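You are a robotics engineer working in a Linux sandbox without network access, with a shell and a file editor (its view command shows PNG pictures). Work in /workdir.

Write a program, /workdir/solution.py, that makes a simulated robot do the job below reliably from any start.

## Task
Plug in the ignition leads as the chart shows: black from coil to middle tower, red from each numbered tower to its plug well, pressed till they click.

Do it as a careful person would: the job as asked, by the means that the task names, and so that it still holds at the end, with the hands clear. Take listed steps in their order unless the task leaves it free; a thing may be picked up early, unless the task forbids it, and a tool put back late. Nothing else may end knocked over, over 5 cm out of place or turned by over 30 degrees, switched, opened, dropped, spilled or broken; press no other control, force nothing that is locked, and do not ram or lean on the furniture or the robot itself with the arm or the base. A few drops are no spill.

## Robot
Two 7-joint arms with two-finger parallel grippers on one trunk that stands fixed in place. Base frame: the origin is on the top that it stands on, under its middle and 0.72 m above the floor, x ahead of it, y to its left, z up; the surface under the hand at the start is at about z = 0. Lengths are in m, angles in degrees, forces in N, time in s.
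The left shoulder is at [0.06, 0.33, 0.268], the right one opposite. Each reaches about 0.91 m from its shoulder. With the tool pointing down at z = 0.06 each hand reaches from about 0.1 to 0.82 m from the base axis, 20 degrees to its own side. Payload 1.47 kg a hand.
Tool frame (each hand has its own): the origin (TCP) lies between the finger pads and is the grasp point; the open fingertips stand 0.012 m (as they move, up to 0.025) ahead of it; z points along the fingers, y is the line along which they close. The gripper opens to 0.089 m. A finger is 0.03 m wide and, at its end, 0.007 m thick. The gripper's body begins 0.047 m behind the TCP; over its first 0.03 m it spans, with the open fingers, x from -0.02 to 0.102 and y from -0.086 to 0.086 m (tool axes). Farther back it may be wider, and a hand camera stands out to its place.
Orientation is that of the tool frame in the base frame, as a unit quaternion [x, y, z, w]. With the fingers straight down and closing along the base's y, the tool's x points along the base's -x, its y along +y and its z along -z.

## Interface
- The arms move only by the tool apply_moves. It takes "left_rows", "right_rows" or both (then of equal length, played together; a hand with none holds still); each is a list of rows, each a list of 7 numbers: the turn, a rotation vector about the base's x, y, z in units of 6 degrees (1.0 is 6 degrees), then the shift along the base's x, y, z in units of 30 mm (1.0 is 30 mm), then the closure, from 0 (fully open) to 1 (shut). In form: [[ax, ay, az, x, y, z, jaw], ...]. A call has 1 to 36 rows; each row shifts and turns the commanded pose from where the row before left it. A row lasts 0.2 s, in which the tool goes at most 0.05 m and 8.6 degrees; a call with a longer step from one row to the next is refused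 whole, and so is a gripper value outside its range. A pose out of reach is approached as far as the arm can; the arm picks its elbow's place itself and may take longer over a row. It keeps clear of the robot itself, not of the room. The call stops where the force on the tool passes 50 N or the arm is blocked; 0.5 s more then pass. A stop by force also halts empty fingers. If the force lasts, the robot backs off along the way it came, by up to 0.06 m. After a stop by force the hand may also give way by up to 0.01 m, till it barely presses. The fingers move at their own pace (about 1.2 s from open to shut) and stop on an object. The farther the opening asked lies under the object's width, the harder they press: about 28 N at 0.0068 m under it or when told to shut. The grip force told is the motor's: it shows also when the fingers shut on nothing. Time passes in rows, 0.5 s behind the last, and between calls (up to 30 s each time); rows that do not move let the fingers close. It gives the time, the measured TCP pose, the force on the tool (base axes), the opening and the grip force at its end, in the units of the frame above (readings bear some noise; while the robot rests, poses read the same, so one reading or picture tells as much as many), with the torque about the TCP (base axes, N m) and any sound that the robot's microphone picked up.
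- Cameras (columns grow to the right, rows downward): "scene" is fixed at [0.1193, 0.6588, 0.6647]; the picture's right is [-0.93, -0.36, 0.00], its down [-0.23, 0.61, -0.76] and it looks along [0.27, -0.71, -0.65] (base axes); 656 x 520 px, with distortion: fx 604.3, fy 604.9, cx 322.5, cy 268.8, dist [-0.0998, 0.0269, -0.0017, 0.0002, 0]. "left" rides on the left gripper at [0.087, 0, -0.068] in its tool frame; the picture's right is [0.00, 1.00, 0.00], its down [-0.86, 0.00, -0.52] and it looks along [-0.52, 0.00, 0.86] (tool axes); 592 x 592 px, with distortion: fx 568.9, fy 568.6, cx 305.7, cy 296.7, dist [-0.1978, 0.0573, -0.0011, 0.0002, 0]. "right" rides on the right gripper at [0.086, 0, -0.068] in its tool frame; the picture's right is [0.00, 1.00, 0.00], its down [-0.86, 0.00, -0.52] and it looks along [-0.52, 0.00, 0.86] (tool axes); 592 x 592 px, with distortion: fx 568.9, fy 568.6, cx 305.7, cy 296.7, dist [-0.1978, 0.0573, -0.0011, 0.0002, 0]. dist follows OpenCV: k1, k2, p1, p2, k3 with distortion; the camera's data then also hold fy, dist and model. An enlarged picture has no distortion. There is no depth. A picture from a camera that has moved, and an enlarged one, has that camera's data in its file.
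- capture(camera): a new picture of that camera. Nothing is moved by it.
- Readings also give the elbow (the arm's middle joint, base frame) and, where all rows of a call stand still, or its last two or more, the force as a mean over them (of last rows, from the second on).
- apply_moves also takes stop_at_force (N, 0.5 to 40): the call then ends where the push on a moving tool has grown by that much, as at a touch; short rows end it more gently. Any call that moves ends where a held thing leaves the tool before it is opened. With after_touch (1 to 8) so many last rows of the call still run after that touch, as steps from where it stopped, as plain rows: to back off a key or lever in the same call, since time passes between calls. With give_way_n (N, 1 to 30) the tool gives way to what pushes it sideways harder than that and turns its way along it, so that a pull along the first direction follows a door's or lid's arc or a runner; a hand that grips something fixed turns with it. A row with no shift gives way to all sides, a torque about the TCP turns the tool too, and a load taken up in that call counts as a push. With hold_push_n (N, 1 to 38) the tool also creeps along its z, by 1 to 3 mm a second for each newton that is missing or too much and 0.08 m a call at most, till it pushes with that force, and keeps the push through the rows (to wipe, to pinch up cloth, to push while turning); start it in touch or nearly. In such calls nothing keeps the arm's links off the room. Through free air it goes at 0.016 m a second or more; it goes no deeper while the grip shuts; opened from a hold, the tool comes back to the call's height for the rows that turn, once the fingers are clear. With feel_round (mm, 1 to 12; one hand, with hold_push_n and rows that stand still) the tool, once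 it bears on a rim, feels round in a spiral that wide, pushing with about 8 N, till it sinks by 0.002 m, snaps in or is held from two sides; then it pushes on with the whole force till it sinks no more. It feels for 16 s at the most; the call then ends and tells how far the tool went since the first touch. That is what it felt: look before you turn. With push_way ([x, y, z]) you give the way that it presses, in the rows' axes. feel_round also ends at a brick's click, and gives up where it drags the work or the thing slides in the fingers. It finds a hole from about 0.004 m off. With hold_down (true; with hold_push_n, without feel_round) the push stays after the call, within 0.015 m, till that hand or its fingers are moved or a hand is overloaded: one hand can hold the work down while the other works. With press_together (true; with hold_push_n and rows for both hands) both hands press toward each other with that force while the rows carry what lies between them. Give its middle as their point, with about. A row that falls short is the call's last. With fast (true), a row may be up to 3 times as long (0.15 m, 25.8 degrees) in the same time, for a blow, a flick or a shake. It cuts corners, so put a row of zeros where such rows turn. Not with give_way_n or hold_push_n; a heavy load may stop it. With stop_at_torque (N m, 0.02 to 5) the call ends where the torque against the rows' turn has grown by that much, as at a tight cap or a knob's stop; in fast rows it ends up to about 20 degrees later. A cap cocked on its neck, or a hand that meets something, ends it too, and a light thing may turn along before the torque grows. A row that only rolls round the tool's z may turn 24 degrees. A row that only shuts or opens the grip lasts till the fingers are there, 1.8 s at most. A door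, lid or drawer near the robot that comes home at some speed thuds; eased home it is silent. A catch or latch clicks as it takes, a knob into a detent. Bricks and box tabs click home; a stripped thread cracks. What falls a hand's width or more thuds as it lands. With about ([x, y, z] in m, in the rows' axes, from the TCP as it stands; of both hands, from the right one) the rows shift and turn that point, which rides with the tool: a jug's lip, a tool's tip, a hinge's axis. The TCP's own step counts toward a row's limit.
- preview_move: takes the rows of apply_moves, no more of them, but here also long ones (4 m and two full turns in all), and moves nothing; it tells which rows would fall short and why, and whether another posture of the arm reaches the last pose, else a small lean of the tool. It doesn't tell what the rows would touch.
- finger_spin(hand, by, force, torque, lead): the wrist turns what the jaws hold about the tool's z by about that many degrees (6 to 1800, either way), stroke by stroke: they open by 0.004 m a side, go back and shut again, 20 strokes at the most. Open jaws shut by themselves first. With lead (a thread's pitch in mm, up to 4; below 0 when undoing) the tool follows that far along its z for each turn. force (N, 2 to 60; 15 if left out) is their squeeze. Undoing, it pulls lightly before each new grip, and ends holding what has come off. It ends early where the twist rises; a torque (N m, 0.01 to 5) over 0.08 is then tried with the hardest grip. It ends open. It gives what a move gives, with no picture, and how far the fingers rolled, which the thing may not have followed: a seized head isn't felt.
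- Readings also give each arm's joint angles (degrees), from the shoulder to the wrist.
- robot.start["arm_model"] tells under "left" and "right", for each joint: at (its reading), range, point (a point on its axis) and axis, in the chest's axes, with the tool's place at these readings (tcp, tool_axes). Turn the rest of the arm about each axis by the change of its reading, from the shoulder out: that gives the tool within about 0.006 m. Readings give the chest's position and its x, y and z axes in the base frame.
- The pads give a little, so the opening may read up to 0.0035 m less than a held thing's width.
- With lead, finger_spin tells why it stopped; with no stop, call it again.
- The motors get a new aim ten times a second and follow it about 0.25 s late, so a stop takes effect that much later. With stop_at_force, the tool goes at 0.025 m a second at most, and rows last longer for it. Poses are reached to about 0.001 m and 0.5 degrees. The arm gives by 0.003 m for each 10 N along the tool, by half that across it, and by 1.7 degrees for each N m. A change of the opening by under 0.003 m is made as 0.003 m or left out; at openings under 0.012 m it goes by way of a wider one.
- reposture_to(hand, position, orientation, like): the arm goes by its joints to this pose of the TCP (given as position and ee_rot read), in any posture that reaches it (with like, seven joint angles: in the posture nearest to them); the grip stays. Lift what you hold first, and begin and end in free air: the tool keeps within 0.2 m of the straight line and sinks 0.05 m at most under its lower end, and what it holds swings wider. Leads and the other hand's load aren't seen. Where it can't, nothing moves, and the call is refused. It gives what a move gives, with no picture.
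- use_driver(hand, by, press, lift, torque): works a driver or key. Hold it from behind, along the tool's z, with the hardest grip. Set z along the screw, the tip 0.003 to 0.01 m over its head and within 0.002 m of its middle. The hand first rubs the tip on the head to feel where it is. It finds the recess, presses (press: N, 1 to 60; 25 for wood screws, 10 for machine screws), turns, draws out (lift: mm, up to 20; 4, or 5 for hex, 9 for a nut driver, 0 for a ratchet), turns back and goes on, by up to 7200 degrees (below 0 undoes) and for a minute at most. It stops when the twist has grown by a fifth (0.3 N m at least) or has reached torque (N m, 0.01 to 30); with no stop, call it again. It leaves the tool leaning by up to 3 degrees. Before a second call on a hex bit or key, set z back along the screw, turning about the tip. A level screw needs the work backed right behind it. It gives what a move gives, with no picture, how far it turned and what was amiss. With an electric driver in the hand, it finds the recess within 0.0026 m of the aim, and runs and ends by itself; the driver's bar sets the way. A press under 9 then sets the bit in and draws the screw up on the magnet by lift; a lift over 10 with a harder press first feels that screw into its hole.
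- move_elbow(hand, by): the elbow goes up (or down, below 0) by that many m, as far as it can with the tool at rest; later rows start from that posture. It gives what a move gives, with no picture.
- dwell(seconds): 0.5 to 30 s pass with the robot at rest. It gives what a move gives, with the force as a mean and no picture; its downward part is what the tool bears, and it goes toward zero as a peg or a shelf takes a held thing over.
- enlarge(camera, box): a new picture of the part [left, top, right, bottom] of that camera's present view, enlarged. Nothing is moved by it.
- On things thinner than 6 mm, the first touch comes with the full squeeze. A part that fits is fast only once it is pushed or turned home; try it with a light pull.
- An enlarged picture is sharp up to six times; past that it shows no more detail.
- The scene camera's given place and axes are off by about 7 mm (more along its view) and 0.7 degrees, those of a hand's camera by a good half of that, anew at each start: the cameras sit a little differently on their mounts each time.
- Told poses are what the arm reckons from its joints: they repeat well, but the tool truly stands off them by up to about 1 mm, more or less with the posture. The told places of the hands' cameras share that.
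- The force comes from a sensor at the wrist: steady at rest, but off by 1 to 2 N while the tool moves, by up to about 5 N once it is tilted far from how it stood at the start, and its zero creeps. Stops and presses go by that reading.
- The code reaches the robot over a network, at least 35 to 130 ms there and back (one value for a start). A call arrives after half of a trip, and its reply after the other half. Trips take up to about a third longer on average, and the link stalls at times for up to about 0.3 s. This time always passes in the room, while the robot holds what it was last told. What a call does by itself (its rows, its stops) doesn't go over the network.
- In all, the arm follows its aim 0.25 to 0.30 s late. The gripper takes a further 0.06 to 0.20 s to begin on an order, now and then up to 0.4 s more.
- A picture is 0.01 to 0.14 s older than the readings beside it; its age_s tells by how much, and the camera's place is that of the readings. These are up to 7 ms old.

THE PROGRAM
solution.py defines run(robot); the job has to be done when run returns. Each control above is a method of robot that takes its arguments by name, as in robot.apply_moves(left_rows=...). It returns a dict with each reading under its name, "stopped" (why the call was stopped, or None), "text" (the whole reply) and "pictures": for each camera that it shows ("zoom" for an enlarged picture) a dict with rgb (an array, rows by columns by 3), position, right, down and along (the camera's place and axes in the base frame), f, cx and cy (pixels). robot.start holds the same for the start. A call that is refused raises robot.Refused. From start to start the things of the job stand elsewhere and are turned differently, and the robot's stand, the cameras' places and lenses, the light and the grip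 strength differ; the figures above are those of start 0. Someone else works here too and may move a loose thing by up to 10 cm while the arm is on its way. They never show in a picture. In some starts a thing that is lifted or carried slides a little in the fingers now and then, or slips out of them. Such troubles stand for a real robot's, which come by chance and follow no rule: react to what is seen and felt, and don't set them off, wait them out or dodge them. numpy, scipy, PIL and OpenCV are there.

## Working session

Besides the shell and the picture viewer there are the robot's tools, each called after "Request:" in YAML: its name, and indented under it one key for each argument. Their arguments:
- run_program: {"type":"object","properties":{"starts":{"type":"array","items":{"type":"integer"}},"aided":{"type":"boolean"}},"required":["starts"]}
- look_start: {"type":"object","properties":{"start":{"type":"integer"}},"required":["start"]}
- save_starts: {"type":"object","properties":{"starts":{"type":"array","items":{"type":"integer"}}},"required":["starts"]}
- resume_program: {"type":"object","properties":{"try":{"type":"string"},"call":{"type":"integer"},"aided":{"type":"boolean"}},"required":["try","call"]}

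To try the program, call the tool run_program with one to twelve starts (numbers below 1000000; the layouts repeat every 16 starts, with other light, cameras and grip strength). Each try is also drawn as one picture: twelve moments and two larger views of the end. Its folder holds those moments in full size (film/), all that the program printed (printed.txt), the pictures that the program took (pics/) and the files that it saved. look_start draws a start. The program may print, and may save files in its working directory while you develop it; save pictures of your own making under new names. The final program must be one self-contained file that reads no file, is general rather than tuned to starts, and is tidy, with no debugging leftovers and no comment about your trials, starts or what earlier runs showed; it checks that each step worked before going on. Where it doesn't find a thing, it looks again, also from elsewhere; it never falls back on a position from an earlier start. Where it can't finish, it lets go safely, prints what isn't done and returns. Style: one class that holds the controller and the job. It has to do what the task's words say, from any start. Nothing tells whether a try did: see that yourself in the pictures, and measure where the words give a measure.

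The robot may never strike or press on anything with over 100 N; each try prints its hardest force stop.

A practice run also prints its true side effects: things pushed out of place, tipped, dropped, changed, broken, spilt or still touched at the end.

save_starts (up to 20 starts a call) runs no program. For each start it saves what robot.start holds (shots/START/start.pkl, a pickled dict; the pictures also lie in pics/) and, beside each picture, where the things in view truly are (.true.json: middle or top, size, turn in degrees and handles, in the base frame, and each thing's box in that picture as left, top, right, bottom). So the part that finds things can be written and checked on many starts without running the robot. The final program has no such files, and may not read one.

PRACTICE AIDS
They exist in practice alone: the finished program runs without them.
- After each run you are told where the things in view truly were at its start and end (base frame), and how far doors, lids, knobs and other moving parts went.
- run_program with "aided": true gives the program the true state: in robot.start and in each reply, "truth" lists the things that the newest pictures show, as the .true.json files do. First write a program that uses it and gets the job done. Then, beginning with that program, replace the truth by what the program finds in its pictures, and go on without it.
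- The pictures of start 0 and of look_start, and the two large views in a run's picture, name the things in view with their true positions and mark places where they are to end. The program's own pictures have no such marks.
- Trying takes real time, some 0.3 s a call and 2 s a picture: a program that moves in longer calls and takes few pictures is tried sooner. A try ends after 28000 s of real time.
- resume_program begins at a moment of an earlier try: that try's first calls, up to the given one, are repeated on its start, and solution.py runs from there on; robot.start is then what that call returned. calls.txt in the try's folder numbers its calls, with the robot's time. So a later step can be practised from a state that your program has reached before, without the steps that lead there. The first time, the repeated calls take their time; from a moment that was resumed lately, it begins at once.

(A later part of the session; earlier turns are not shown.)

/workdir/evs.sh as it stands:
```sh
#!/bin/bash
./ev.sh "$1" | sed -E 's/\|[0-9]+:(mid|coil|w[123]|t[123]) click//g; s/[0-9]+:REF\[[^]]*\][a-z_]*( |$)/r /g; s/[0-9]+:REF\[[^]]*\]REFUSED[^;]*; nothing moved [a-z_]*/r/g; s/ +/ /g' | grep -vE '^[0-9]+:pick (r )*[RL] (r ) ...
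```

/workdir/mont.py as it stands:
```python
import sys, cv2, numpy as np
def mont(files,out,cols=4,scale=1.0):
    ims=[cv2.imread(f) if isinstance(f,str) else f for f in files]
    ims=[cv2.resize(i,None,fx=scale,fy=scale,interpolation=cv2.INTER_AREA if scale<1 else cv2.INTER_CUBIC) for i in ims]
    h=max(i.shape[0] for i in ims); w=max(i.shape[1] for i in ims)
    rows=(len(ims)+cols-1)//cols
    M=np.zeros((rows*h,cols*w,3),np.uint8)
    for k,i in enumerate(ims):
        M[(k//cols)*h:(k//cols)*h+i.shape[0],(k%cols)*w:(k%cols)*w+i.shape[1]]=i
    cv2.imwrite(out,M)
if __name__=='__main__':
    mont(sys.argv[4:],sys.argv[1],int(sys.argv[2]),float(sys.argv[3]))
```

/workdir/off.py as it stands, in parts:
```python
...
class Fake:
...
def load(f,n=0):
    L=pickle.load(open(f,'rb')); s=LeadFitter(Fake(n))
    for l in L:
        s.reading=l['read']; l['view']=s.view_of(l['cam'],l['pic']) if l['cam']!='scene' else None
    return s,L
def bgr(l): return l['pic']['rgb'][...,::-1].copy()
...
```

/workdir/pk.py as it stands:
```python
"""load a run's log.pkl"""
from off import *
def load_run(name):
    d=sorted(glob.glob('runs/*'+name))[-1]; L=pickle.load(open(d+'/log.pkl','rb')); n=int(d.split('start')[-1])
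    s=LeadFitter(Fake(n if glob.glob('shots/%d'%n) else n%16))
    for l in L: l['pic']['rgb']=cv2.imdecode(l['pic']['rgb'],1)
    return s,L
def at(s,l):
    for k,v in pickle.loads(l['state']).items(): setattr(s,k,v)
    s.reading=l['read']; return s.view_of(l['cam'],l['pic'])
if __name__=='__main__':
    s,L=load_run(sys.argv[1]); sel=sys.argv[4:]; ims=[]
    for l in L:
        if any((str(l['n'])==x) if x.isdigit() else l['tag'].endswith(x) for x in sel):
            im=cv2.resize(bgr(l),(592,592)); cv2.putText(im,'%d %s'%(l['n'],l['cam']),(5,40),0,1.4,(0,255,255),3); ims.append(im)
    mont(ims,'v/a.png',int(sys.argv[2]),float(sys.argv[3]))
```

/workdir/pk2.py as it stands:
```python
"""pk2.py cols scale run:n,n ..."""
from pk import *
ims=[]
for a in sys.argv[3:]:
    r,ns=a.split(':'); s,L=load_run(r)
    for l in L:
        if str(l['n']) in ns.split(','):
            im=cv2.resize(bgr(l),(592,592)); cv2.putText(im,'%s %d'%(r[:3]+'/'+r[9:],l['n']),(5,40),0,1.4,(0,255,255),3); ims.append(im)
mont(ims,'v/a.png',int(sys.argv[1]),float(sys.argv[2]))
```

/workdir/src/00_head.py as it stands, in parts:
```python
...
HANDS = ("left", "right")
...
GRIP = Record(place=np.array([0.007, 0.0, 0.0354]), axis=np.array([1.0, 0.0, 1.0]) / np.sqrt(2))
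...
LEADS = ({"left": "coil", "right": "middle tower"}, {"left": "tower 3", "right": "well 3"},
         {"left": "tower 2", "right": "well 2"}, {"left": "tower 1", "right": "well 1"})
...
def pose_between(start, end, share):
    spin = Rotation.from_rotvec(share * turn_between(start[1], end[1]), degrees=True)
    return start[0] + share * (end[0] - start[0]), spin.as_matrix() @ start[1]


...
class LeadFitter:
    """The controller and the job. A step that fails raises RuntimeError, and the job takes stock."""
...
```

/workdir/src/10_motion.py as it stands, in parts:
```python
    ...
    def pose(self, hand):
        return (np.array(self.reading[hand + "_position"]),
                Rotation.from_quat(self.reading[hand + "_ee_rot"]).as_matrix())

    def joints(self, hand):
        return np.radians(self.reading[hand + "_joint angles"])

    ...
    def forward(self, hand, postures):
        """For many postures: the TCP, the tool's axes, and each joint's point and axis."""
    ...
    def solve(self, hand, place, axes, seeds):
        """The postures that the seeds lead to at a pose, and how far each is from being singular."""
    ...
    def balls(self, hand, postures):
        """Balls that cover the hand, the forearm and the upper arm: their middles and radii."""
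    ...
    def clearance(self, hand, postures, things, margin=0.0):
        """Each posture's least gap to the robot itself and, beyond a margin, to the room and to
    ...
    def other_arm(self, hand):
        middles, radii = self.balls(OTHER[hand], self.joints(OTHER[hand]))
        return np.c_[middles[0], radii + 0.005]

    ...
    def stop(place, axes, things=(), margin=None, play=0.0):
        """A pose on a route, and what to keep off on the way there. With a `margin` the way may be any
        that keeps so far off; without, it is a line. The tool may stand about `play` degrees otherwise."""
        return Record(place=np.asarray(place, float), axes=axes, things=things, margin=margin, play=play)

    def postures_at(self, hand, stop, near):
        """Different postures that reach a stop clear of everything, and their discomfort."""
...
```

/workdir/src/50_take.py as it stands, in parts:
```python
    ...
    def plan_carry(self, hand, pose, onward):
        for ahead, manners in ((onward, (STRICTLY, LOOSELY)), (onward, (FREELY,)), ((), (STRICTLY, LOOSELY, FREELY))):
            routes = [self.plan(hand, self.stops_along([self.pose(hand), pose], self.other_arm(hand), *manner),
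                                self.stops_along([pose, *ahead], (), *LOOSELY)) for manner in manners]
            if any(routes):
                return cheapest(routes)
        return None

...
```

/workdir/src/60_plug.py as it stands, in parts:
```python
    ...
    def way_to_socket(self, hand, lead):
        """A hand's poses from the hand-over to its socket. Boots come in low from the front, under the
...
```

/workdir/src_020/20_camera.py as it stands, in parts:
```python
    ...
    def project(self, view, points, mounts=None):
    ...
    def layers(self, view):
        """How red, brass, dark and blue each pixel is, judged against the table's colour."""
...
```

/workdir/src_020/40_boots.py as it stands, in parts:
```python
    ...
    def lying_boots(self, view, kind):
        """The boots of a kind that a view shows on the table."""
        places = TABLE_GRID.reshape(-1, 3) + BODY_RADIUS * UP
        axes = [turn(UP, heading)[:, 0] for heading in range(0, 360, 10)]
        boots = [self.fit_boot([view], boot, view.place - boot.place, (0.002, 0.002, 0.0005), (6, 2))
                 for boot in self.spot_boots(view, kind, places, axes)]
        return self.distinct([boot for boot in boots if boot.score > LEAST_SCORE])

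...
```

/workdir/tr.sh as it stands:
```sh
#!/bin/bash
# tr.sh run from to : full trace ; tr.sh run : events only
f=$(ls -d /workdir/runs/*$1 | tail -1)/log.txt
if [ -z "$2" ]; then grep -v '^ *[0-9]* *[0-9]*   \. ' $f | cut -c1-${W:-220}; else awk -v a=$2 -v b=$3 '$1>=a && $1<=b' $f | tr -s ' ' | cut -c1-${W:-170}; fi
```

```bash
cd /workdir; W=420 ./evs.sh "021*" | grep -v "^<0 > find_rig> $" | sed -E 's/<[0-9]+ > check_sockets>//' | grep -vE '^[0-9]+:pick( r)* [RL]( r| \([-0-9,]+\))* [RL]( r| \([-0-9,]+\))* *$'; W=150 ./tr.sh 021_start104 175 216 | grep -v "fit\|lying" | head -50
```

```text
== 021_start100
== 021_start101
21:pick L R |80:coil grip[0.3, -0.0, 1.7]/6.8 click 
== 021_start102
96:pick R L (30,0,0) |135:w3 feel click 
248:pick R L r |290:w1 grip[-3.0, -0.8, -0.6]/-2.5 feel click 
== 021_start103
21:pick R L |58:mid stall click 
185:pick R L r <221 right ['carry'] ["right hand out of reach, approached as far as the arm can: row 4 (row 4: the arm would meet the robot's bod> r <222 right ['carry'] ["right hand out of reach, approached as far as the arm can: row 2 (row 2: the arm would meet the robot's bod> r 
== 021_start104
170:pick R L <200 TROUBLE no way for the right hand to carry its boot plug/bring_to_socket/carry> <200 TROUBLE no way for the right hand to carry its boot plug/bring_to_socket/carry> <200 TROUBLE no way for the right hand to carry its boot plug/bring_to_socket/carry> <200 TROUBLE no way for the right hand to carry its boot plug/bring_to_socket/carry> <200 TROUBLE no way for the right hand to carry its boot plug/bring
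AssertionError: lead failed
== 021_start105
<0 > find_rig> <22 > ease_rig_off left> r <30 > find_rig> spot_rig off 14.6 
119:pick R <138 right ['carry'] ['heard: thud']> L (30,0,0) |158:w3 grip[0.0, -0.7, 1.8]/6.3 click 
281:pick L (0,0,-4) R |343:t1 grip[-0.2, 0.4, 2.7]/6.9 click 
== 021_start106
22:pick R L |78:coil grip[0.7, 0.2, 7.2]/-1.1 click 
92:pick R L (30,0,0) |154:t3 grip[-0.7, 0.0, 7.3]/-1.3 click 
261:pick R L |326:t1 grip[0.3, -0.0, 6.6]/-2.1 click 
== 021_start107
== 021_start108
== 021_start109
263:pick R (0,0,4) L |302:w1 grip[0.1, -1.6, 0.4]/2.0 click 
== 021_start112
22:pick L R |83:coil grip[-0.0, -0.0, 1.5]/6.1 click 
179:pick L R |218:w2 grip[0.0, 1.6, 3.8]/-1.6 click 
260:pick L R r <324 left ['carry'] ["left hand out of reach, approached as far as the arm can: row 3 (row 3: the arm would meet the robot's body;> r <325 left ['carry'] ["left hand out of reach, approached as far as the arm can: row 1 (row 1: the arm would meet the robot's body;> r <326 left ['carry'] ["left hand out of reach, approached as far as the arm can: row 1 (row 1: the arm would meet the robot's body;> r <32
== 021_start113
175:pick R <193 right ['carry'] ['stopped (right hand): the held thing left the tool; the commanded pose is now the measured one']> <196 TROUBLE the right hand has no hold on its boot take_hanging/carry> 
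196:pick r r r r r spot_rig off None L R r |267:t2 grip[0.2, -0.1, 1.9]/6.2 click 
285:pick L (0,0,-18) R |344:t1 grip[0.2, 3.1, 1.6]/7.4 click 
175 324 . repos right [ 251.4 -169.9 397.4] F [-0.1 0.5 -0.5] w 88.8/21.6 [ 62 -29 5 120 153 -78 -110] ['survey']
176 326 . apply right [ 251.5 -169.9 397.5] F [-0.2 0.4 -0.6] w 88.8/88.3 [ 62 -29 4 120 153 -78 -110] ['survey']
177 326 spot_rig off 3.7
178 329 . repos left [300. 451.2 300.1] F [-0.7 0.4 0. ] w 88.8/88.3 [ 5 -41 -27 135 -9 88 56] ['park']
178 329 > take right
179 330 . apply right [ 251.5 -169.9 397.4] F [-0.1 0.2 -0.7] w 88.8/29.3 [ 62 -29 4 120 153 -78 -110] ['take']
180 334 . repos right [ 251.7 -270.4 78.5] F [ 0.5 1.4 -0.5] w 88.8/29.3 [ 68 26 -10 139 152 -56 -16] ['approach']
180 334 < approach (0, 0, 0)
182 336 . apply right [ 252. -270.9 56.6] F [ 0.6 1.3 -0.7] w 88.8/29.3 [ 67 30 -10 138 152 -53 -14] ['take']
184 338 . apply right [ 252.7 -271.1 28.4] F [ 0.5 1.5 -0.7] w 88.8/29.3 [ 67 35 -9 136 151 -49 -12] ['take']
185 339 . apply right [ 252.7 -271.1 28.6] F [0.9 1.2 0. ] w 88.8/16.8 [ 67 35 -9 136 151 -49 -12] ['take']
185 339 < take True
186 341 . apply right [ 252.4 -270.8 77.9] F [ 0.3 1.9 -0.8] w 88.8/16.8 [ 66 26 -9 139 151 -56 -15] ['pick_up']
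186 341 > take_hanging left
187 344 . repos right [ 258. -218.5 174.2] F [ 0.1 0.6 -1.2] w 88.8/16.8 [ 83 6 -24 135 154 -66 -26] ['carry']
188 346 . repos right [ 263.3 -166.5 269.6] F [-0.3 -0.1 -1.1] w 88.8/16.8 [ 93 -24 -35 128 159 -68 -18] ['carry']
189 347 . repos right [ 268.7 -114.5 365.4] F [-0.5 0.3 -0.8] w 88.8/16.8 [117 -38 -45 113 156 -75 -7] ['carry']
190 355 . dwell right [ 269.2 -115. 365.4] F [-0.3 -0.1 -0.7] w 88.8/16.8 [117 -38 -45 113 156 -75 -7] ['take_hanging']
191 358 . repos left [325.5 156. 283. ] F [-0.2 0.8 -0.2] w 88.8/16.8 [ 22 -26 1 133 14 81 60] ['look_at']
192 358 boots_around [('short', [316, 99, 104], 0.77)]
192 358 > take left
193 360 . apply left [324.9 154.7 283.6] F [-0.4 0.4 0.5] w 40.0/16.8 [ 22 -26 1 133 14 81 60] ['take']
194 364 . repos left [263.1 82.8 239. ] F [-0.5 0.5 0.7] w 40.0/16.8 [ 14 -43 40 146 11 65 106] ['approach']
195 365 . repos left [263.5 101.2 157.4] F [-0.4 0.8 -0.3] w 40.0/16.8 [ 7 -60 79 159 8 48 152] ['approach']
195 365 < approach (0, 0, 0)
197 367 . apply left [273.2 91.9 142.2] F [-0.5 0.1 -0.2] w 40.0/16.8 [ -1 -61 87 156 8 46 155] ['take']
199 369 . apply left [292.1 81. 123.8] F [-0.4 0.6 -0.3] w 40.0/16.8 [ -9 -60 93 154 8 41 156] ['take']
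200 370 . apply left [292.1 81.2 123.8] F [-0.3 0.5 -0.2] w 16.8/16.8 [ -9 -60 93 154 8 41 156] ['take']
200 370 < take True
200 370 > plug right
200 370 TROUBLE no way for the right hand to carry its boot plug/bring_to_socket/carry
200 370 > plug right
200 370 TROUBLE no way for the right hand to carry its boot plug/bring_to_socket/carry
200 370 > plug right
200 370 TROUBLE no way for the right hand to carry its boot plug/bring_to_socket/carry
200 370 > plug right
200 370 TROUBLE no way for the right hand to carry its boot plug/bring_to_socket/carry
200 370 > plug right
200 370 TROUBLE no way for the right hand to carry its boot plug/bring_to_socket/carry
200 370 > plug right
200 370 TROUBLE no way for the right hand to carry its boot plug/bring_to_socket/carry
200 370 > plug right
200 370 TROUBLE no way for the right hand to carry its boot plug/bring_to_socket/carry
200 370 > plug right
200 370 TROUBLE no way for the right hand to carry its boot plug/bring_to_socket/carry
200 370 > lay_down
200 370 > hand_back
201 391 . repos left [292. 81.7 123.3] F [-0.3 0.4 0.3] w 16.8/16.8 [ -9 -49 90 154 -9 41 169] ['carry']
202 392 . repos right [ 269.1 -114.8 365.7] F [-0.3 -0.1 -0.1] w 16.8/16.8 [116 -37 -45 112 157 -75 -8] ['carry']
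203 394 . apply left [291.9 81.7 123.4] F [-0.5 0.2 0.4] w 21.6/16.8 [ -9 -49 90 154 -8 41 169] ['let_go']
```

```bash
cd /workdir && cat off.py; cat > t_104.py <<'E'
from pk import *
np.set_printoptions(precision=3,suppress=True)
s,L=load_run('021_start104'); l=[l for l in L if l['n']==198][0]; at(s,l); s.first_rig=s.rig
def setq(h,q):
    (p,),(R,)=s.forward(h,np.radians(q))[:2]; s.reading.update({h+'_position':p,h+'_ee_rot':Rotation.from_matrix(R).as_quat(),h+'_joint angles':q})
setq('left',[-9,-60,93,154,8,41,156]); s.held['left']=Record(kind='short',**vars(GRIP))
lead=LEADS[2]
ways={h:s.way_to_socket(h,lead) for h in HANDS}
print({h:[w[0] for w in ways[h]] for h in HANDS})
for h in HANDS:
    m,r=s.balls(h,s.joints(h)); T=s.other_arm(h); print(h,'gap now',s.clearance(h,s.joints(h)[None],T),s.clearance(h,s.joints(h)[None],()))
    for share in (1/3,.5,1):
        p=pose_between(s.pose(h),ways[h][0],share)
        print(' ',share,p[0],len(s.postures_at(h,s.stop(*p,T),s.joints(h))[0]),len(s.postures_at(h,s.stop(*p),s.joints(h))[0]),bool(s.plan_carry(h,p,ways[h])))
E
python3 t_104.py; python3 pk2.py 4 0.6 021_start104:177,181,192,196
```

```text
"""offline harness"""
import pickle,glob,time,sys
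for f in sorted(glob.glob('src/[0-9]*.py')): pass
exec(compile(''.join(open(f).read() for f in sorted(glob.glob('src/[0-9]*.py'))),'all','exec'))
from mont import mont
np.set_printoptions(suppress=True,linewidth=200,precision=2)
class Fake:
    def __init__(s,n): s.start=pickle.load(open('shots/%d/start.pkl'%n,'rb'))
def load(f,n=0):
    L=pickle.load(open(f,'rb')); s=LeadFitter(Fake(n))
    for l in L:
        s.reading=l['read']; l['view']=s.view_of(l['cam'],l['pic']) if l['cam']!='scene' else None
    return s,L
def bgr(l): return l['pic']['rgb'][...,::-1].copy()
def table_colour(s,L):
    for h in HANDS:
        V=[l['view'] for l in L if l['cam']==h and l['tag'] in('boot','pre','survey')]
        s.table_colour[h]=np.median(np.vstack([v.colour[v.free>0] - v.colour[v.free>0][:,1:2] for v in V]),0)
def true_boots(T):
    out=[];C=[(np.array(c),t['name']+str(np.round(t['centre'],2))) for t in T if 'corners' in t and 'lead' in t['name'] for c in t['corners']]
    for t in T:
        if 'boot' in t['name'] and C:
            c=np.array(t['centre']); e,n=min(C,key=lambda e:np.linalg.norm(e[0]-c))
            if np.linalg.norm(e-c)>.04: continue
            d=unit(c-e); k='long' if 'long' in t['name'] else 'black' if 'coil' in n else 'short'
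            out.append(Record(kind=k,place=c+d*(.003 if k=='long' else .0115),axis=d,lead=n))
    return out
{'left': [array([0.291, 0.095, 0.165]), array([0.364, 0.012, 0.141]), array([0.397, 0.034, 0.141])], 'right': [array([ 0.326, -0.07 ,  0.131]), array([ 0.363, -0.086,  0.131])]}
left gap now [-0.005] [-0.005]
  0.3333333333333333 [0.293 0.086 0.137] 49 51 True
  0.5 [0.292 0.088 0.144] 45 41 True
  1 [0.291 0.095 0.165] 47 44 True
right gap now [0.126] [0.13]
  0.3333333333333333 [ 0.288 -0.1    0.287] 44 40 True
  0.5 [ 0.297 -0.093  0.248] 42 47 True
  1 [ 0.326 -0.07   0.131] 0 44 False
```

View /workdir/v/a.png

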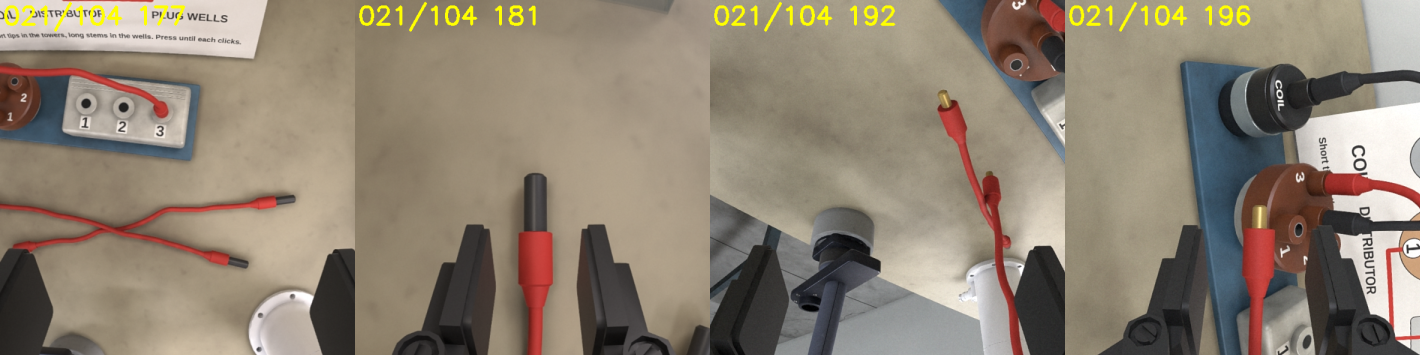

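```bash
cd /workdir && cat > t_cross.py <<'E'
from pk import *
import itertools
ims=[]
for name,P in (('021_start104',[(.228,-.03)]),('021_start105',[(.335,.06),(.275,-.02)]),('021_start107',[(.25,.08),(.28,.15)]),('021_start113',[(.265,.06)]),('019_start1',[(.265,.06)]),('019_start8',[(.228,-.03)]),('019_start9',[(.335,.06),(.275,-.02)]),('019_start11',[(.25,.08),(.28,.15)])):
    s,L=load_run(name); V=[l for l in L if l['tag']=='pick_up/survey'][2:4]
    for p in P:
        l=V[0] if p[1]>0 else V[1]; v=at(s,l); c=s.project(v,np.r_[p,.005])
        im=cv2.getRectSubPix(bgr(l),(160,100),tuple(c.tolist())); ims.append(cv2.resize(im,None,fx=3,fy=3,interpolation=cv2.INTER_CUBIC))
mont(ims,'v/a.png',3,1)
E
python3 t_cross.py
```

```text
(no output)
```

View /workdir/v/a.png

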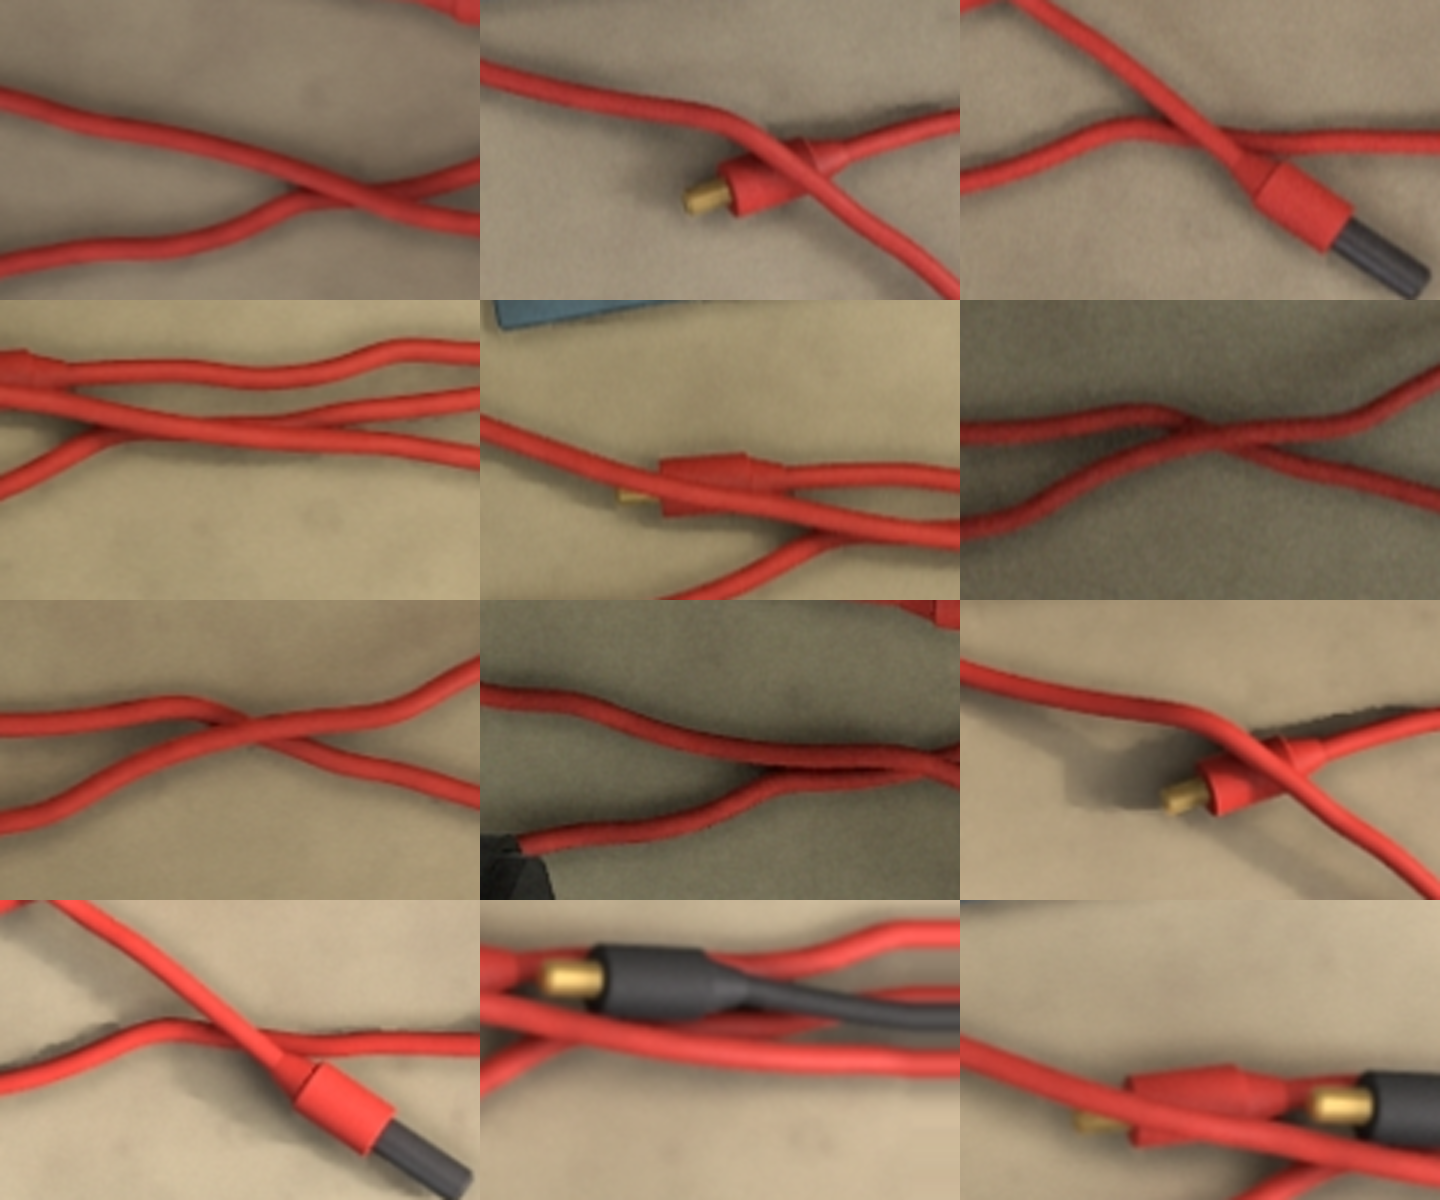

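```bash
cd /workdir && cat > t_cov0.py <<'E'
from pk import *
from multiprocessing import Pool
def f(name):
    s,L=load_run(name); out=[]; V=[l for l in L if l['tag']=='pick_up/survey' and l['truth']]
    for a,b in zip(V[::2],V[1::2]):
        if len(pickle.loads(a['state'])['plugged']) not in(2,4): continue
        T={tuple(np.round(t['centre'],2)):t for l in(a,b) for t in l['truth'] if 'plug lead' in t['name'] and t['centre'][2]<.03}
        T=list(T.values())
        for l in(a,b):
            v=at(s,l)
            for k in('short','long'):
                for bt in s.lying_boots(v,k):
                    me=min(T,key=lambda t:np.linalg.norm(np.array(t['corners'])-bt.place+.036*bt.axis,axis=1).min())
                    C=np.array(me['corners']); C=C if np.linalg.norm(C[0]-bt.place)<np.linalg.norm(C[-1]-bt.place) else C[::-1]; under=None
                    for o in T:
                        if o is me or o['centre'][2]<=me['centre'][2]+.0005: continue
                        D=np.array(o['corners']); u=np.linalg.solve(np.c_[(C[-1]-C[0])[:2],(D[0]-D[-1])[:2]],(D[0]-C[0])[:2])
                        if -.1<u[0]<1.1 and -.1<u[1]<1.1: under=u[0]
                    out.append((name,l['n'],bt,under,Record(**{**vars(v),'colour':v.colour[...,:1].astype(np.float16),'free':v.free.astype(np.float16),'layers':{'red':v.layers['red'].astype(np.float16)}}),s.mount))
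    return out
names=[d.split('/')[1] for d in sorted(glob.glob('runs/0[12][01579]_*/log.pkl')) if d[5:8] in('015','017','019','020')]
names=[n for i,n in enumerate(names) if int(n[9:])%16 in(1,8,9,11,5,6) or i%3==0]
R=sum(Pool(2).map(f,names),[]); pickle.dump(R,open('cov.pkl','wb')); print(len(R),sum(r[3] is not None for r in R))
E
time python3 t_cov0.py; cat > t_cov.py <<'E'
from off import *
s=LeadFitter(Fake(0)); R=pickle.load(open('cov.pkl','rb'))
def covered(self,view,boot,delta,size,show=False):
    inside=cv2.erode(view.layers['red'],np.ones((3,3)))>0.5
    bright=np.where(inside,cv2.GaussianBlur(view.colour[...,0],(0,0),0.7),0)
    ridge=inside&(cv2.morphologyEx(bright,cv2.MORPH_BLACKHAT,np.ones((size,size)))<delta)
    labels=cv2.connectedComponents(ridge.astype(np.uint8),connectivity=4)[1]
    start=self.project(view,boot.place-0.047*boot.axis)
    rows,cols=np.nonzero(ridge); P=np.c_[cols,rows]; d=np.linalg.norm(P-start,axis=1)
    own=labels[rows,cols]==labels[rows,cols][d.argmin()]
    edge=cv2.erode(view.free,np.ones((13,13)),borderValue=0)[rows,cols]<1
    L=d[own].max()*view.place[2]/view.focal[0]
    if show:
        im=cv2.cvtColor((np.exp(view.colour[...,0])-6).clip(0,255).astype(np.uint8),cv2.COLOR_GRAY2BGR); im[ridge]=(0,0,255); im[rows[own],cols[own]]=(0,255,0); return im
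    return not(edge[own].any() or L>.26),L
for r in R:
    v=r[4]; v.colour=v.colour.astype(np.float32); v.free=v.free.astype(np.float32); v.layers['red']=v.layers['red'].astype(np.float32)
if __name__=='__main__':
  for size in(9,15,25):
    for delta in(.02,.035,.05,.08):
        o=[]
        for name,n,b,u,v,m in R: s.mount=m; o.append(covered(s,v,b,delta,size)[0])
        U=[(r[3],c) for r,c in zip(R,o) if r[3] is not None]
        print(size,delta,'false',sum(c for r,c in zip(R,o) if r[3] is None),'of',len(R)-len(U),'hit',sum(c for u,c in U if u<.75),'of',sum(u<.75 for u,c in U),'far',sum(c for u,c in U if u>=.75),'of',sum(u>=.75 for u,c in U))
E
python3 t_cov.py
```

```text
multiprocessing.pool.RemoteTraceback: 
"""
Traceback (most recent call last):
  File "/workdir/t_cov0.py", line 17, in f
    D=np.array(o['corners']); u=np.linalg.solve(np.c_[(C[-1]-C[0])[:2],(D[0]-D[-1])[:2]],(D[0]-C[0])[:2])
                                ~~~~~~~~~~~~~~~^^^^^^^^^^^^^^^^^^^^^^^^^^^^^^^^^^^^^^^^^^^^^^^^^^^^^^^^^^
numpy.linalg.LinAlgError: Singular matrix
"""

The above exception was the direct cause of the following exception:

Traceback (most recent call last):
  File "/workdir/t_cov0.py", line 23, in <module>
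    R=sum(Pool(2).map(f,names),[]); pickle.dump(R,open('cov.pkl','wb')); print(len(R),sum(r[3] is not None for r in R))
          ~~~~~~~~~~~^^^^^^^^^
numpy.linalg.LinAlgError: Singular matrix

real	0m6.349s
user	0m11.003s
sys	0m0.399s
Traceback (most recent call last):
  File "/workdir/t_cov.py", line 2, in <module>
    s=LeadFitter(Fake(0)); R=pickle.load(open('cov.pkl','rb'))
                                         ~~~~^^^^^^^^^^^^^^^^
FileNotFoundError: [Errno 2] No such file or directory: 'cov.pkl'
```

```bash
cd /workdir && wc -l src/*.py && cat src/50_take.py
```

```text
  184 src/00_head.py
  311 src/10_motion.py
   76 src/20_camera.py
   75 src/30_rig.py
  120 src/40_boots.py
  271 src/50_take.py
  195 src/60_plug.py
  129 src/70_job.py
 1361 total
    # ------------------------------------------------------------------ taking boots

    def held_boot(self, hand):
        place, axes = self.pose(hand)
        boot = self.held[hand]
        return Record(kind=boot.kind, place=place + axes @ boot.place, axis=axes @ boot.axis)

    def note_grip(self, hand, boot, keep=(1, 1, 1)):
        place, axes = self.pose(hand)
        self.held[hand] = Record(kind=boot.kind, place=(boot.place - place) @ axes * keep,
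                                 axis=unit(boot.axis @ axes * keep))

    def check_grips(self, hands=HANDS):
        for hand in hands:
            if self.held[hand] and abs(self.reading[hand + "_width"] - 2 * BODY_RADIUS) > 0.0025:
                self.let_go(hand)
                self.set_opening(hand, 0.06)
                raise RuntimeError(f"the {hand} hand has no hold on its boot")

    def let_go(self, hand):
        """Open a little and draw the fingers off the boot."""
        self.held[hand] = None
        self.set_opening(hand, EASED_OPENING)
        self.shift(hand, self.pose(hand)[1] @ (0.045 * GRIP_SIDE - 0.02 * GRIP.axis), pace=0.012)

    def holding_pose(self, hand, place, heading, tilt=0.0):
        """The pose that puts the hand's boot at `place`, its tip swung back by `tilt` from straight down.
        After every other miss, the hand also makes up for a boot that is cocked between the fingers."""
        boot = self.held[hand] or GRIP
        lean = np.clip(np.degrees(np.arctan2(boot.axis[0], boot.axis[2])), 25, 58)
        cocked = np.clip(np.degrees(boot.axis[1]), -14, 14) * (self.misses % 2)
        axes = self.rig.axes @ leaning(heading, lean - tilt) @ turn(GRIP_SIDE, cocked)
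        return place - axes @ boot.place, axes

    def plan_carry(self, hand, pose, onward):
        for ahead, manners in ((onward, (STRICTLY, LOOSELY)), (onward, (FREELY,)), ((), (STRICTLY, LOOSELY, FREELY))):
            routes = [self.plan(hand, self.stops_along([self.pose(hand), pose], self.other_arm(hand), *manner),
                                self.stops_along([pose, *ahead], (), *LOOSELY)) for manner in manners]
            if any(routes):
                return cheapest(routes)
        return None

    def carry(self, hand, pose, onward=()):
        """Take a held boot to a pose, if it can be in a posture from which the `onward` poses can follow."""
        plan = partial(self.plan_carry, hand, pose, onward)
        self.hanging = np.zeros((0, 4))
        if not self.follow(hand, plan(), plan):
            self.dead_ends += 1
            raise RuntimeError(f"no way for the {hand} hand to carry its boot")

    def carry_both(self, ways):
        """Take each hand to the first pose of its way, by turns, so that the cable stays slack."""
        starts = {hand: self.pose(hand) for hand in HANDS}
        count = 1 + int(max(np.linalg.norm((ways[hand][0][0] - starts[hand][0])[:2]) for hand in HANDS) / 0.09)
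        for share in np.arange(1, count + 1) / count:
            poses = {hand: pose_between(starts[hand], ways[hand][0], share) for hand in HANDS}
            spans = {hand: np.linalg.norm(poses[hand][0] - self.pose(OTHER[hand])[0]) for hand in HANDS}
            for hand in sorted(HANDS, key=spans.get):
                self.carry(hand, poses[hand], ways[hand][int(share):])

    @staticmethod
    def grasp_pose(boot, side, twist, back=0.0):
        """The pose that grips a boot from a side, or that stands `back` from there. `twist` rolls,
        pitches and yaws the hand about the grip. The boot goes as deep in as the table allows."""
        axes = (frame_of(boot.axis, side) @ Rotation.from_rotvec(twist, degrees=True).as_matrix()
                @ frame_of(GRIP.axis, GRIP_SIDE).T)
        place = boot.place - GRIP_BACK * boot.axis - axes @ (GRIP.place - GRIP_BACK * GRIP.axis)
        lowest = min((place + (FINGER_CORNERS + [0, 0.015, 0]) * [1, way, 1] @ axes.T)[:, 2].min() for way in (1, -1))
        return place + (back - min(lowest, 0.0015)) * axes @ GRIP_SIDE, axes

    def approach(self, hand, boot, side, twists, onward):
        """Bring the open fingers before a boot, if it can be in a posture from which the `onward` poses
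        can follow; tells with which twist, or None if there is no way."""
        options = []
        for twist in twists:
            before, grasp = self.grasp_pose(boot, side, twist, 0.05), self.grasp_pose(boot, side, twist)
            lifted = grasp[0] + 0.05 * UP, grasp[1]
            stops = [self.stop(*grasp, self.other_arm(hand)), self.stop(*lifted)]
            for count in sorted({len(onward), 1, 0}, reverse=True):
                then = stops + self.stops_along([lifted, *onward[:count]], (), *LOOSELY)
                plan = partial(self.plan_travel, hand, *before, then)
                route = plan()
                if route:
                    options.append(Record(cost=route.cost + 0.03 * np.linalg.norm(twist) - 4 * count,
                                          twist=twist, route=route, plan=plan))
                    break
            if len(options) == 2:
                break
        best = cheapest(options)
        return best.twist if best and self.follow(hand, best.route, best.plan) else None

    def see_near(self, hand, boot, view, doubt):
        """A boot before the fingers, as their camera sees it. It may be off by `doubt` along the sight
        of the earlier view."""
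        near = self.look(hand)
        near.tip_weight = view.tip_weight
        boot = self.fit_boot([near], boot, view.place - boot.place, (0.003, 0.003, doubt), (5, 8))
        boot = self.fit_boot([near], boot, near.place - boot.place, (0.002, 0.002, 0.006), (3, 6))
        if boot.place[2] < BODY_RADIUS + 0.002 and abs(boot.axis[2]) < 0.1:
            boot = self.fit_boot([near], self.laid_flat(boot, near), UP, (0.002, 0.001, 0), (3, 0))
        if boot.score < LEAST_SCORE:
            self.shift(hand, 0.03 * self.pose(hand)[1] @ GRIP_SIDE)
            raise RuntimeError("the boot is not where it was seen")
        return boot

    def part_neighbours(self, hand, boot, twist):
        """Set the shut fingers down ahead of a lying boot, and open them to push the leads beside it away."""
        ahead = Record(place=boot.place + (KINDS[boot.kind].tip_length + 0.038) * boot.axis, axis=boot.axis)
        before = self.pose(hand)
        self.set_opening(hand, 0)
        if self.go_straight(hand, *self.grasp_pose(ahead, UP, twist, 0.025), pace=0.005, stop_at_force=6):
            self.go_straight(hand, *self.grasp_pose(ahead, UP, twist), pace=0.005, stop_at_force=6)
            self.set_opening(hand, 0.065)
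            self.shift(hand, 0.03 * UP, pace=0.01)
        self.go_straight(hand, *before, pace=0.012)

    def take(self, hand, boot, view, side, twists, onward, crowded=False):
        """Grip a boot that a view shows; tells whether there was a way to it."""
        opening = 0.023 if crowded else 0.029 if boot.place[2] < 0.04 else 0.04
        self.set_opening(hand, opening)
        twist = self.approach(hand, boot, side, twists, onward)
        if twist is None:
            return False
        if crowded:
            self.part_neighbours(hand, self.see_near(hand, boot, view, 0.01), twist)
            self.set_opening(hand, opening)
        for back, doubt in ((0.028, 0.01), (0.0, 0.002)):
            boot = self.see_near(hand, boot, view, doubt)
            if not self.go_straight(hand, *self.grasp_pose(boot, side, twist, back), pace=0.005, stop_at_force=6):
                self.shift(hand, 0.05 * self.pose(hand)[1] @ GRIP_SIDE)
                raise RuntimeError(f"the {hand} hand did not get down to the boot")
        self.set_opening(hand, 0)
        self.note_grip(hand, boot, (1, 0, 1))
        self.check_grips()
        return True

    def crowding(self, view, boot):
        """How much lies beside a boot, where the fingers go."""
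        layers = self.layers(view)
        along, across = np.meshgrid(np.linspace(-0.034, -0.01, 9), np.outer([1, -1], [0.013, 0.016, 0.019, 0.022]))
        pixels = self.on_boots(view, boot.place[None], boot.axis[None], along.ravel(), across.ravel())
        return read_pixels(layers["red"] + layers["brass"] + 0.3 * layers["dark"], pixels).mean()

    def pick_up(self, lead):
        """Take the handiest boot of a lead off the table."""
        options, views = [], self.survey()
        self.check_rig(views)
        for view in views:
            for hand in HANDS:
                for boot in self.lying_boots(view, SOCKETS[lead[hand]].kind):
                    tries = sum(np.linalg.norm(boot.place - place) < 0.01 for place in self.tried)
                    cost = (10 * self.crowding(view, boot) - 5 * boot.score - 2 * SIDE[hand] * boot.axis[1]
                            + 5 * abs(boot.place[0] - 0.28) + 1.5 * tries)
                    options += [Record(cost=cost + 0.4 * abs(yaw), hand=hand, boot=boot, view=view, twist=(0, 0, yaw))
                                for yaw in (0, 4, -4, 10, -10, 18, -18)]
        for option in sorted(options, key=lambda option: option.cost):
            hand = option.hand
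            grasp = self.stop(*self.grasp_pose(option.boot, UP, option.twist))
            if not len(self.postures_at(hand, grasp, self.joints(hand))[0]):
                continue
            self.park(OTHER[hand])
            self.tried.append(option.boot.place)
            onward = [self.showing_pose(hand, lead), *self.way_to_socket(hand, lead)]
            crowded = self.setbacks and self.crowding(option.view, option.boot) > 0.08
            if self.take(hand, option.boot, option.view, UP, [option.twist], onward, crowded):
                self.shift(hand, 0.05 * UP, pace=0.012)
                return
        raise RuntimeError("no boot of the lead lies where a hand can take it")

    def showing_place(self, hand, lead):
        """Where a hand's boot is while the lead is handed over, in front of the rig."""
        middle = self.rig.place - 0.15 * self.rig.axes[:, 1]
        middle = middle - self.rig.axes[:, 0] * (middle[1] / self.rig.axes[1, 0] + 0.11 * SIDE[hand])
        return np.r_[max(middle[0], 0.27), middle[1], 0.16]

    def showing_pose(self, hand, lead):
        shape = KINDS[SOCKETS[lead[hand]].kind]
        return self.holding_pose(hand, self.showing_place(hand, lead) + shape.sag * UP,
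                                 90 - 90 * SIDE[hand], shape.showing_tilt)

    def take_hanging(self, hand, lead):
        """Hold the lead up with the other hand, and take the boot that hangs free."""
        holder, kind = OTHER[hand], SOCKETS[lead[hand]].kind
        self.park(hand)
        if not self.is_at(holder, *self.showing_pose(holder, lead), 0.01):
            self.choose_way(holder, lead, self.showing_pose(holder, lead))
            self.carry(holder, self.showing_pose(holder, lead), self.way_to_socket(holder, lead))
        self.reading = self.robot.dwell(seconds=8)
        self.check_grips()
        boot = Record(place=self.showing_place(hand, lead), axis=-UP)
        inward = heading_of(self.pose(holder)[0] - boot.place)
        self.hanging = cable_balls(self.held_boot(holder), boot, kind, 0.03)
        for swing, distance, lean in ((-50, 0.24, 15), (-20, 0.3, 0), (40, 0.3, 20)):
            view = self.look_at(hand, boot.place, distance, inward + swing * SIDE[hand], lean)
            found = [other for other in (self.boots_around(view, kind, boot.place) if view else ())
                     if other.place[2] > 0.05 and np.linalg.norm(other.place - self.pose(holder)[0]) > 0.1]
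            if found:
                boot = max(found, key=lambda other: other.score - 2 * abs(other.place[2] - boot.place[2]))
                self.hanging = cable_balls(self.held_boot(holder), boot, kind, 0.02)
                side = 0.3 * UP - turn(UP, inward)[:, 0]
                if self.take(hand, boot, view, side, ROLLS, self.way_to_socket(hand, lead)):
                    self.handover = hand, {either: [self.pose(either)] for either in HANDS}, self.hanging
                    return
        raise RuntimeError("the free boot is not where a hand can take it")

    def hand_back(self):
        """Take a lead back to where it was handed over, and let one boot hang free again."""
        taker, ways, cable = self.handover
        self.carry_both(ways)
        self.let_go(taker)
        self.hanging = cable
        self.park(taker)

    def may_be_loose_end(self, boot, root):
        """Whether a boot can be the free one of the lead that is plugged in at `root`. That one leans on
        its tip where it meets the table, while those of the other leads lie flat."""
        reach = boot.place - root
        others_lie = sum(SOCKETS[name].kind == boot.kind for name in set(SOCKETS) - self.plugged) > 1
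        lies_flat = boot.place[2] < 0.035 and boot.axis[2] > -0.35
        return (0.06 < np.linalg.norm(reach) < KINDS[boot.kind].lead_length and boot.axis @ unit(reach) > -0.3
                and not (others_lie and lies_flat)
                and all(np.linalg.norm(boot.place - self.socket(name)) > 0.016 for name in self.plugged))

    def loose_ends(self, hand, name, root):
        """Look for the free boot of a lead that is plugged in at `root`: around the rig, then at and in
        its own socket. Yields each likely boot with the view that shows it."""
        kind, mouth = SOCKETS[name].kind, self.socket(name)
        level = np.r_[root[:2], 0.22 - KINDS[kind].sag]
        sights = [(level - self.rig.axes @ (aside * SIDE[hand], front, 0), 0.33, heading * SIDE[hand], lean)
                  for aside, front, heading, lean in LOOSE_VIEWS]
        sights.append((mouth + 0.02 * UP, 0.24, heading_of(self.rig.axes[:, 0]) + self.heading[name], 30))
        for sight in sights:
            view = self.look_at(hand, *sight)
            for boot in self.boots_around(view, kind, sight[0]) if view else ():
                if self.may_be_loose_end(boot, root):
                    yield boot, view
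        if view:
            view.tip_weight = 0
            standing = Record(kind=kind, place=mouth + 0.006 * UP, axis=-UP)
            boot = self.fit_boot([view], standing, view.place - mouth, (0.004, 0.002, 0), (8, 5))
            if boot.score > LEAST_SCORE:
                yield boot, view

    def take_loose_end(self, hand, lead):
        """Take the free boot of a lead whose other boot is plugged in."""
        name = lead[hand]
        side = UP - 0.5 * self.rig.axes @ turn(UP, self.heading[name])[:, 0]
        self.park(OTHER[hand])
        self.reading = self.robot.dwell(seconds=8)
        for boot, view in self.loose_ends(hand, name, self.socket(lead[OTHER[hand]])):
            if self.take(hand, boot, view, side, ROLLS, self.way_to_socket(hand, lead)):
                if not self.tip_is_in(hand, name):
                    self.shift(hand, max(0.125 - boot.place[2], 0.01) * UP, pace=0.005, stop_at_force=8)
                return
        raise RuntimeError("the loose boot is not where a hand can take it")

    def lay_down(self, lead):
        """Set what the hands hold down on the table in front of the rig."""
        if all(self.held.values()):
            self.hand_back()
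        for hand in filter(self.held.get, HANDS):
            if lead[OTHER[hand]] in self.plugged:
                place, axes = self.pose(hand)
                place = place - (0.13 + (place - self.rig.place) @ self.rig.axes[:, 1]) * self.rig.axes[:, 1]
            else:
                self.carry(hand, self.showing_pose(hand, lead))
                lower = self.showing_place(hand, lead) + (0, 0.11 * SIDE[hand], -0.095)
                place, axes = self.holding_pose(hand, lower, 90 - 90 * SIDE[hand], 90)
            self.carry(hand, (place, axes))
            self.shift(hand, (0.032 - place[2]) * UP, pace=0.005, stop_at_force=5)
            self.let_go(hand)
```

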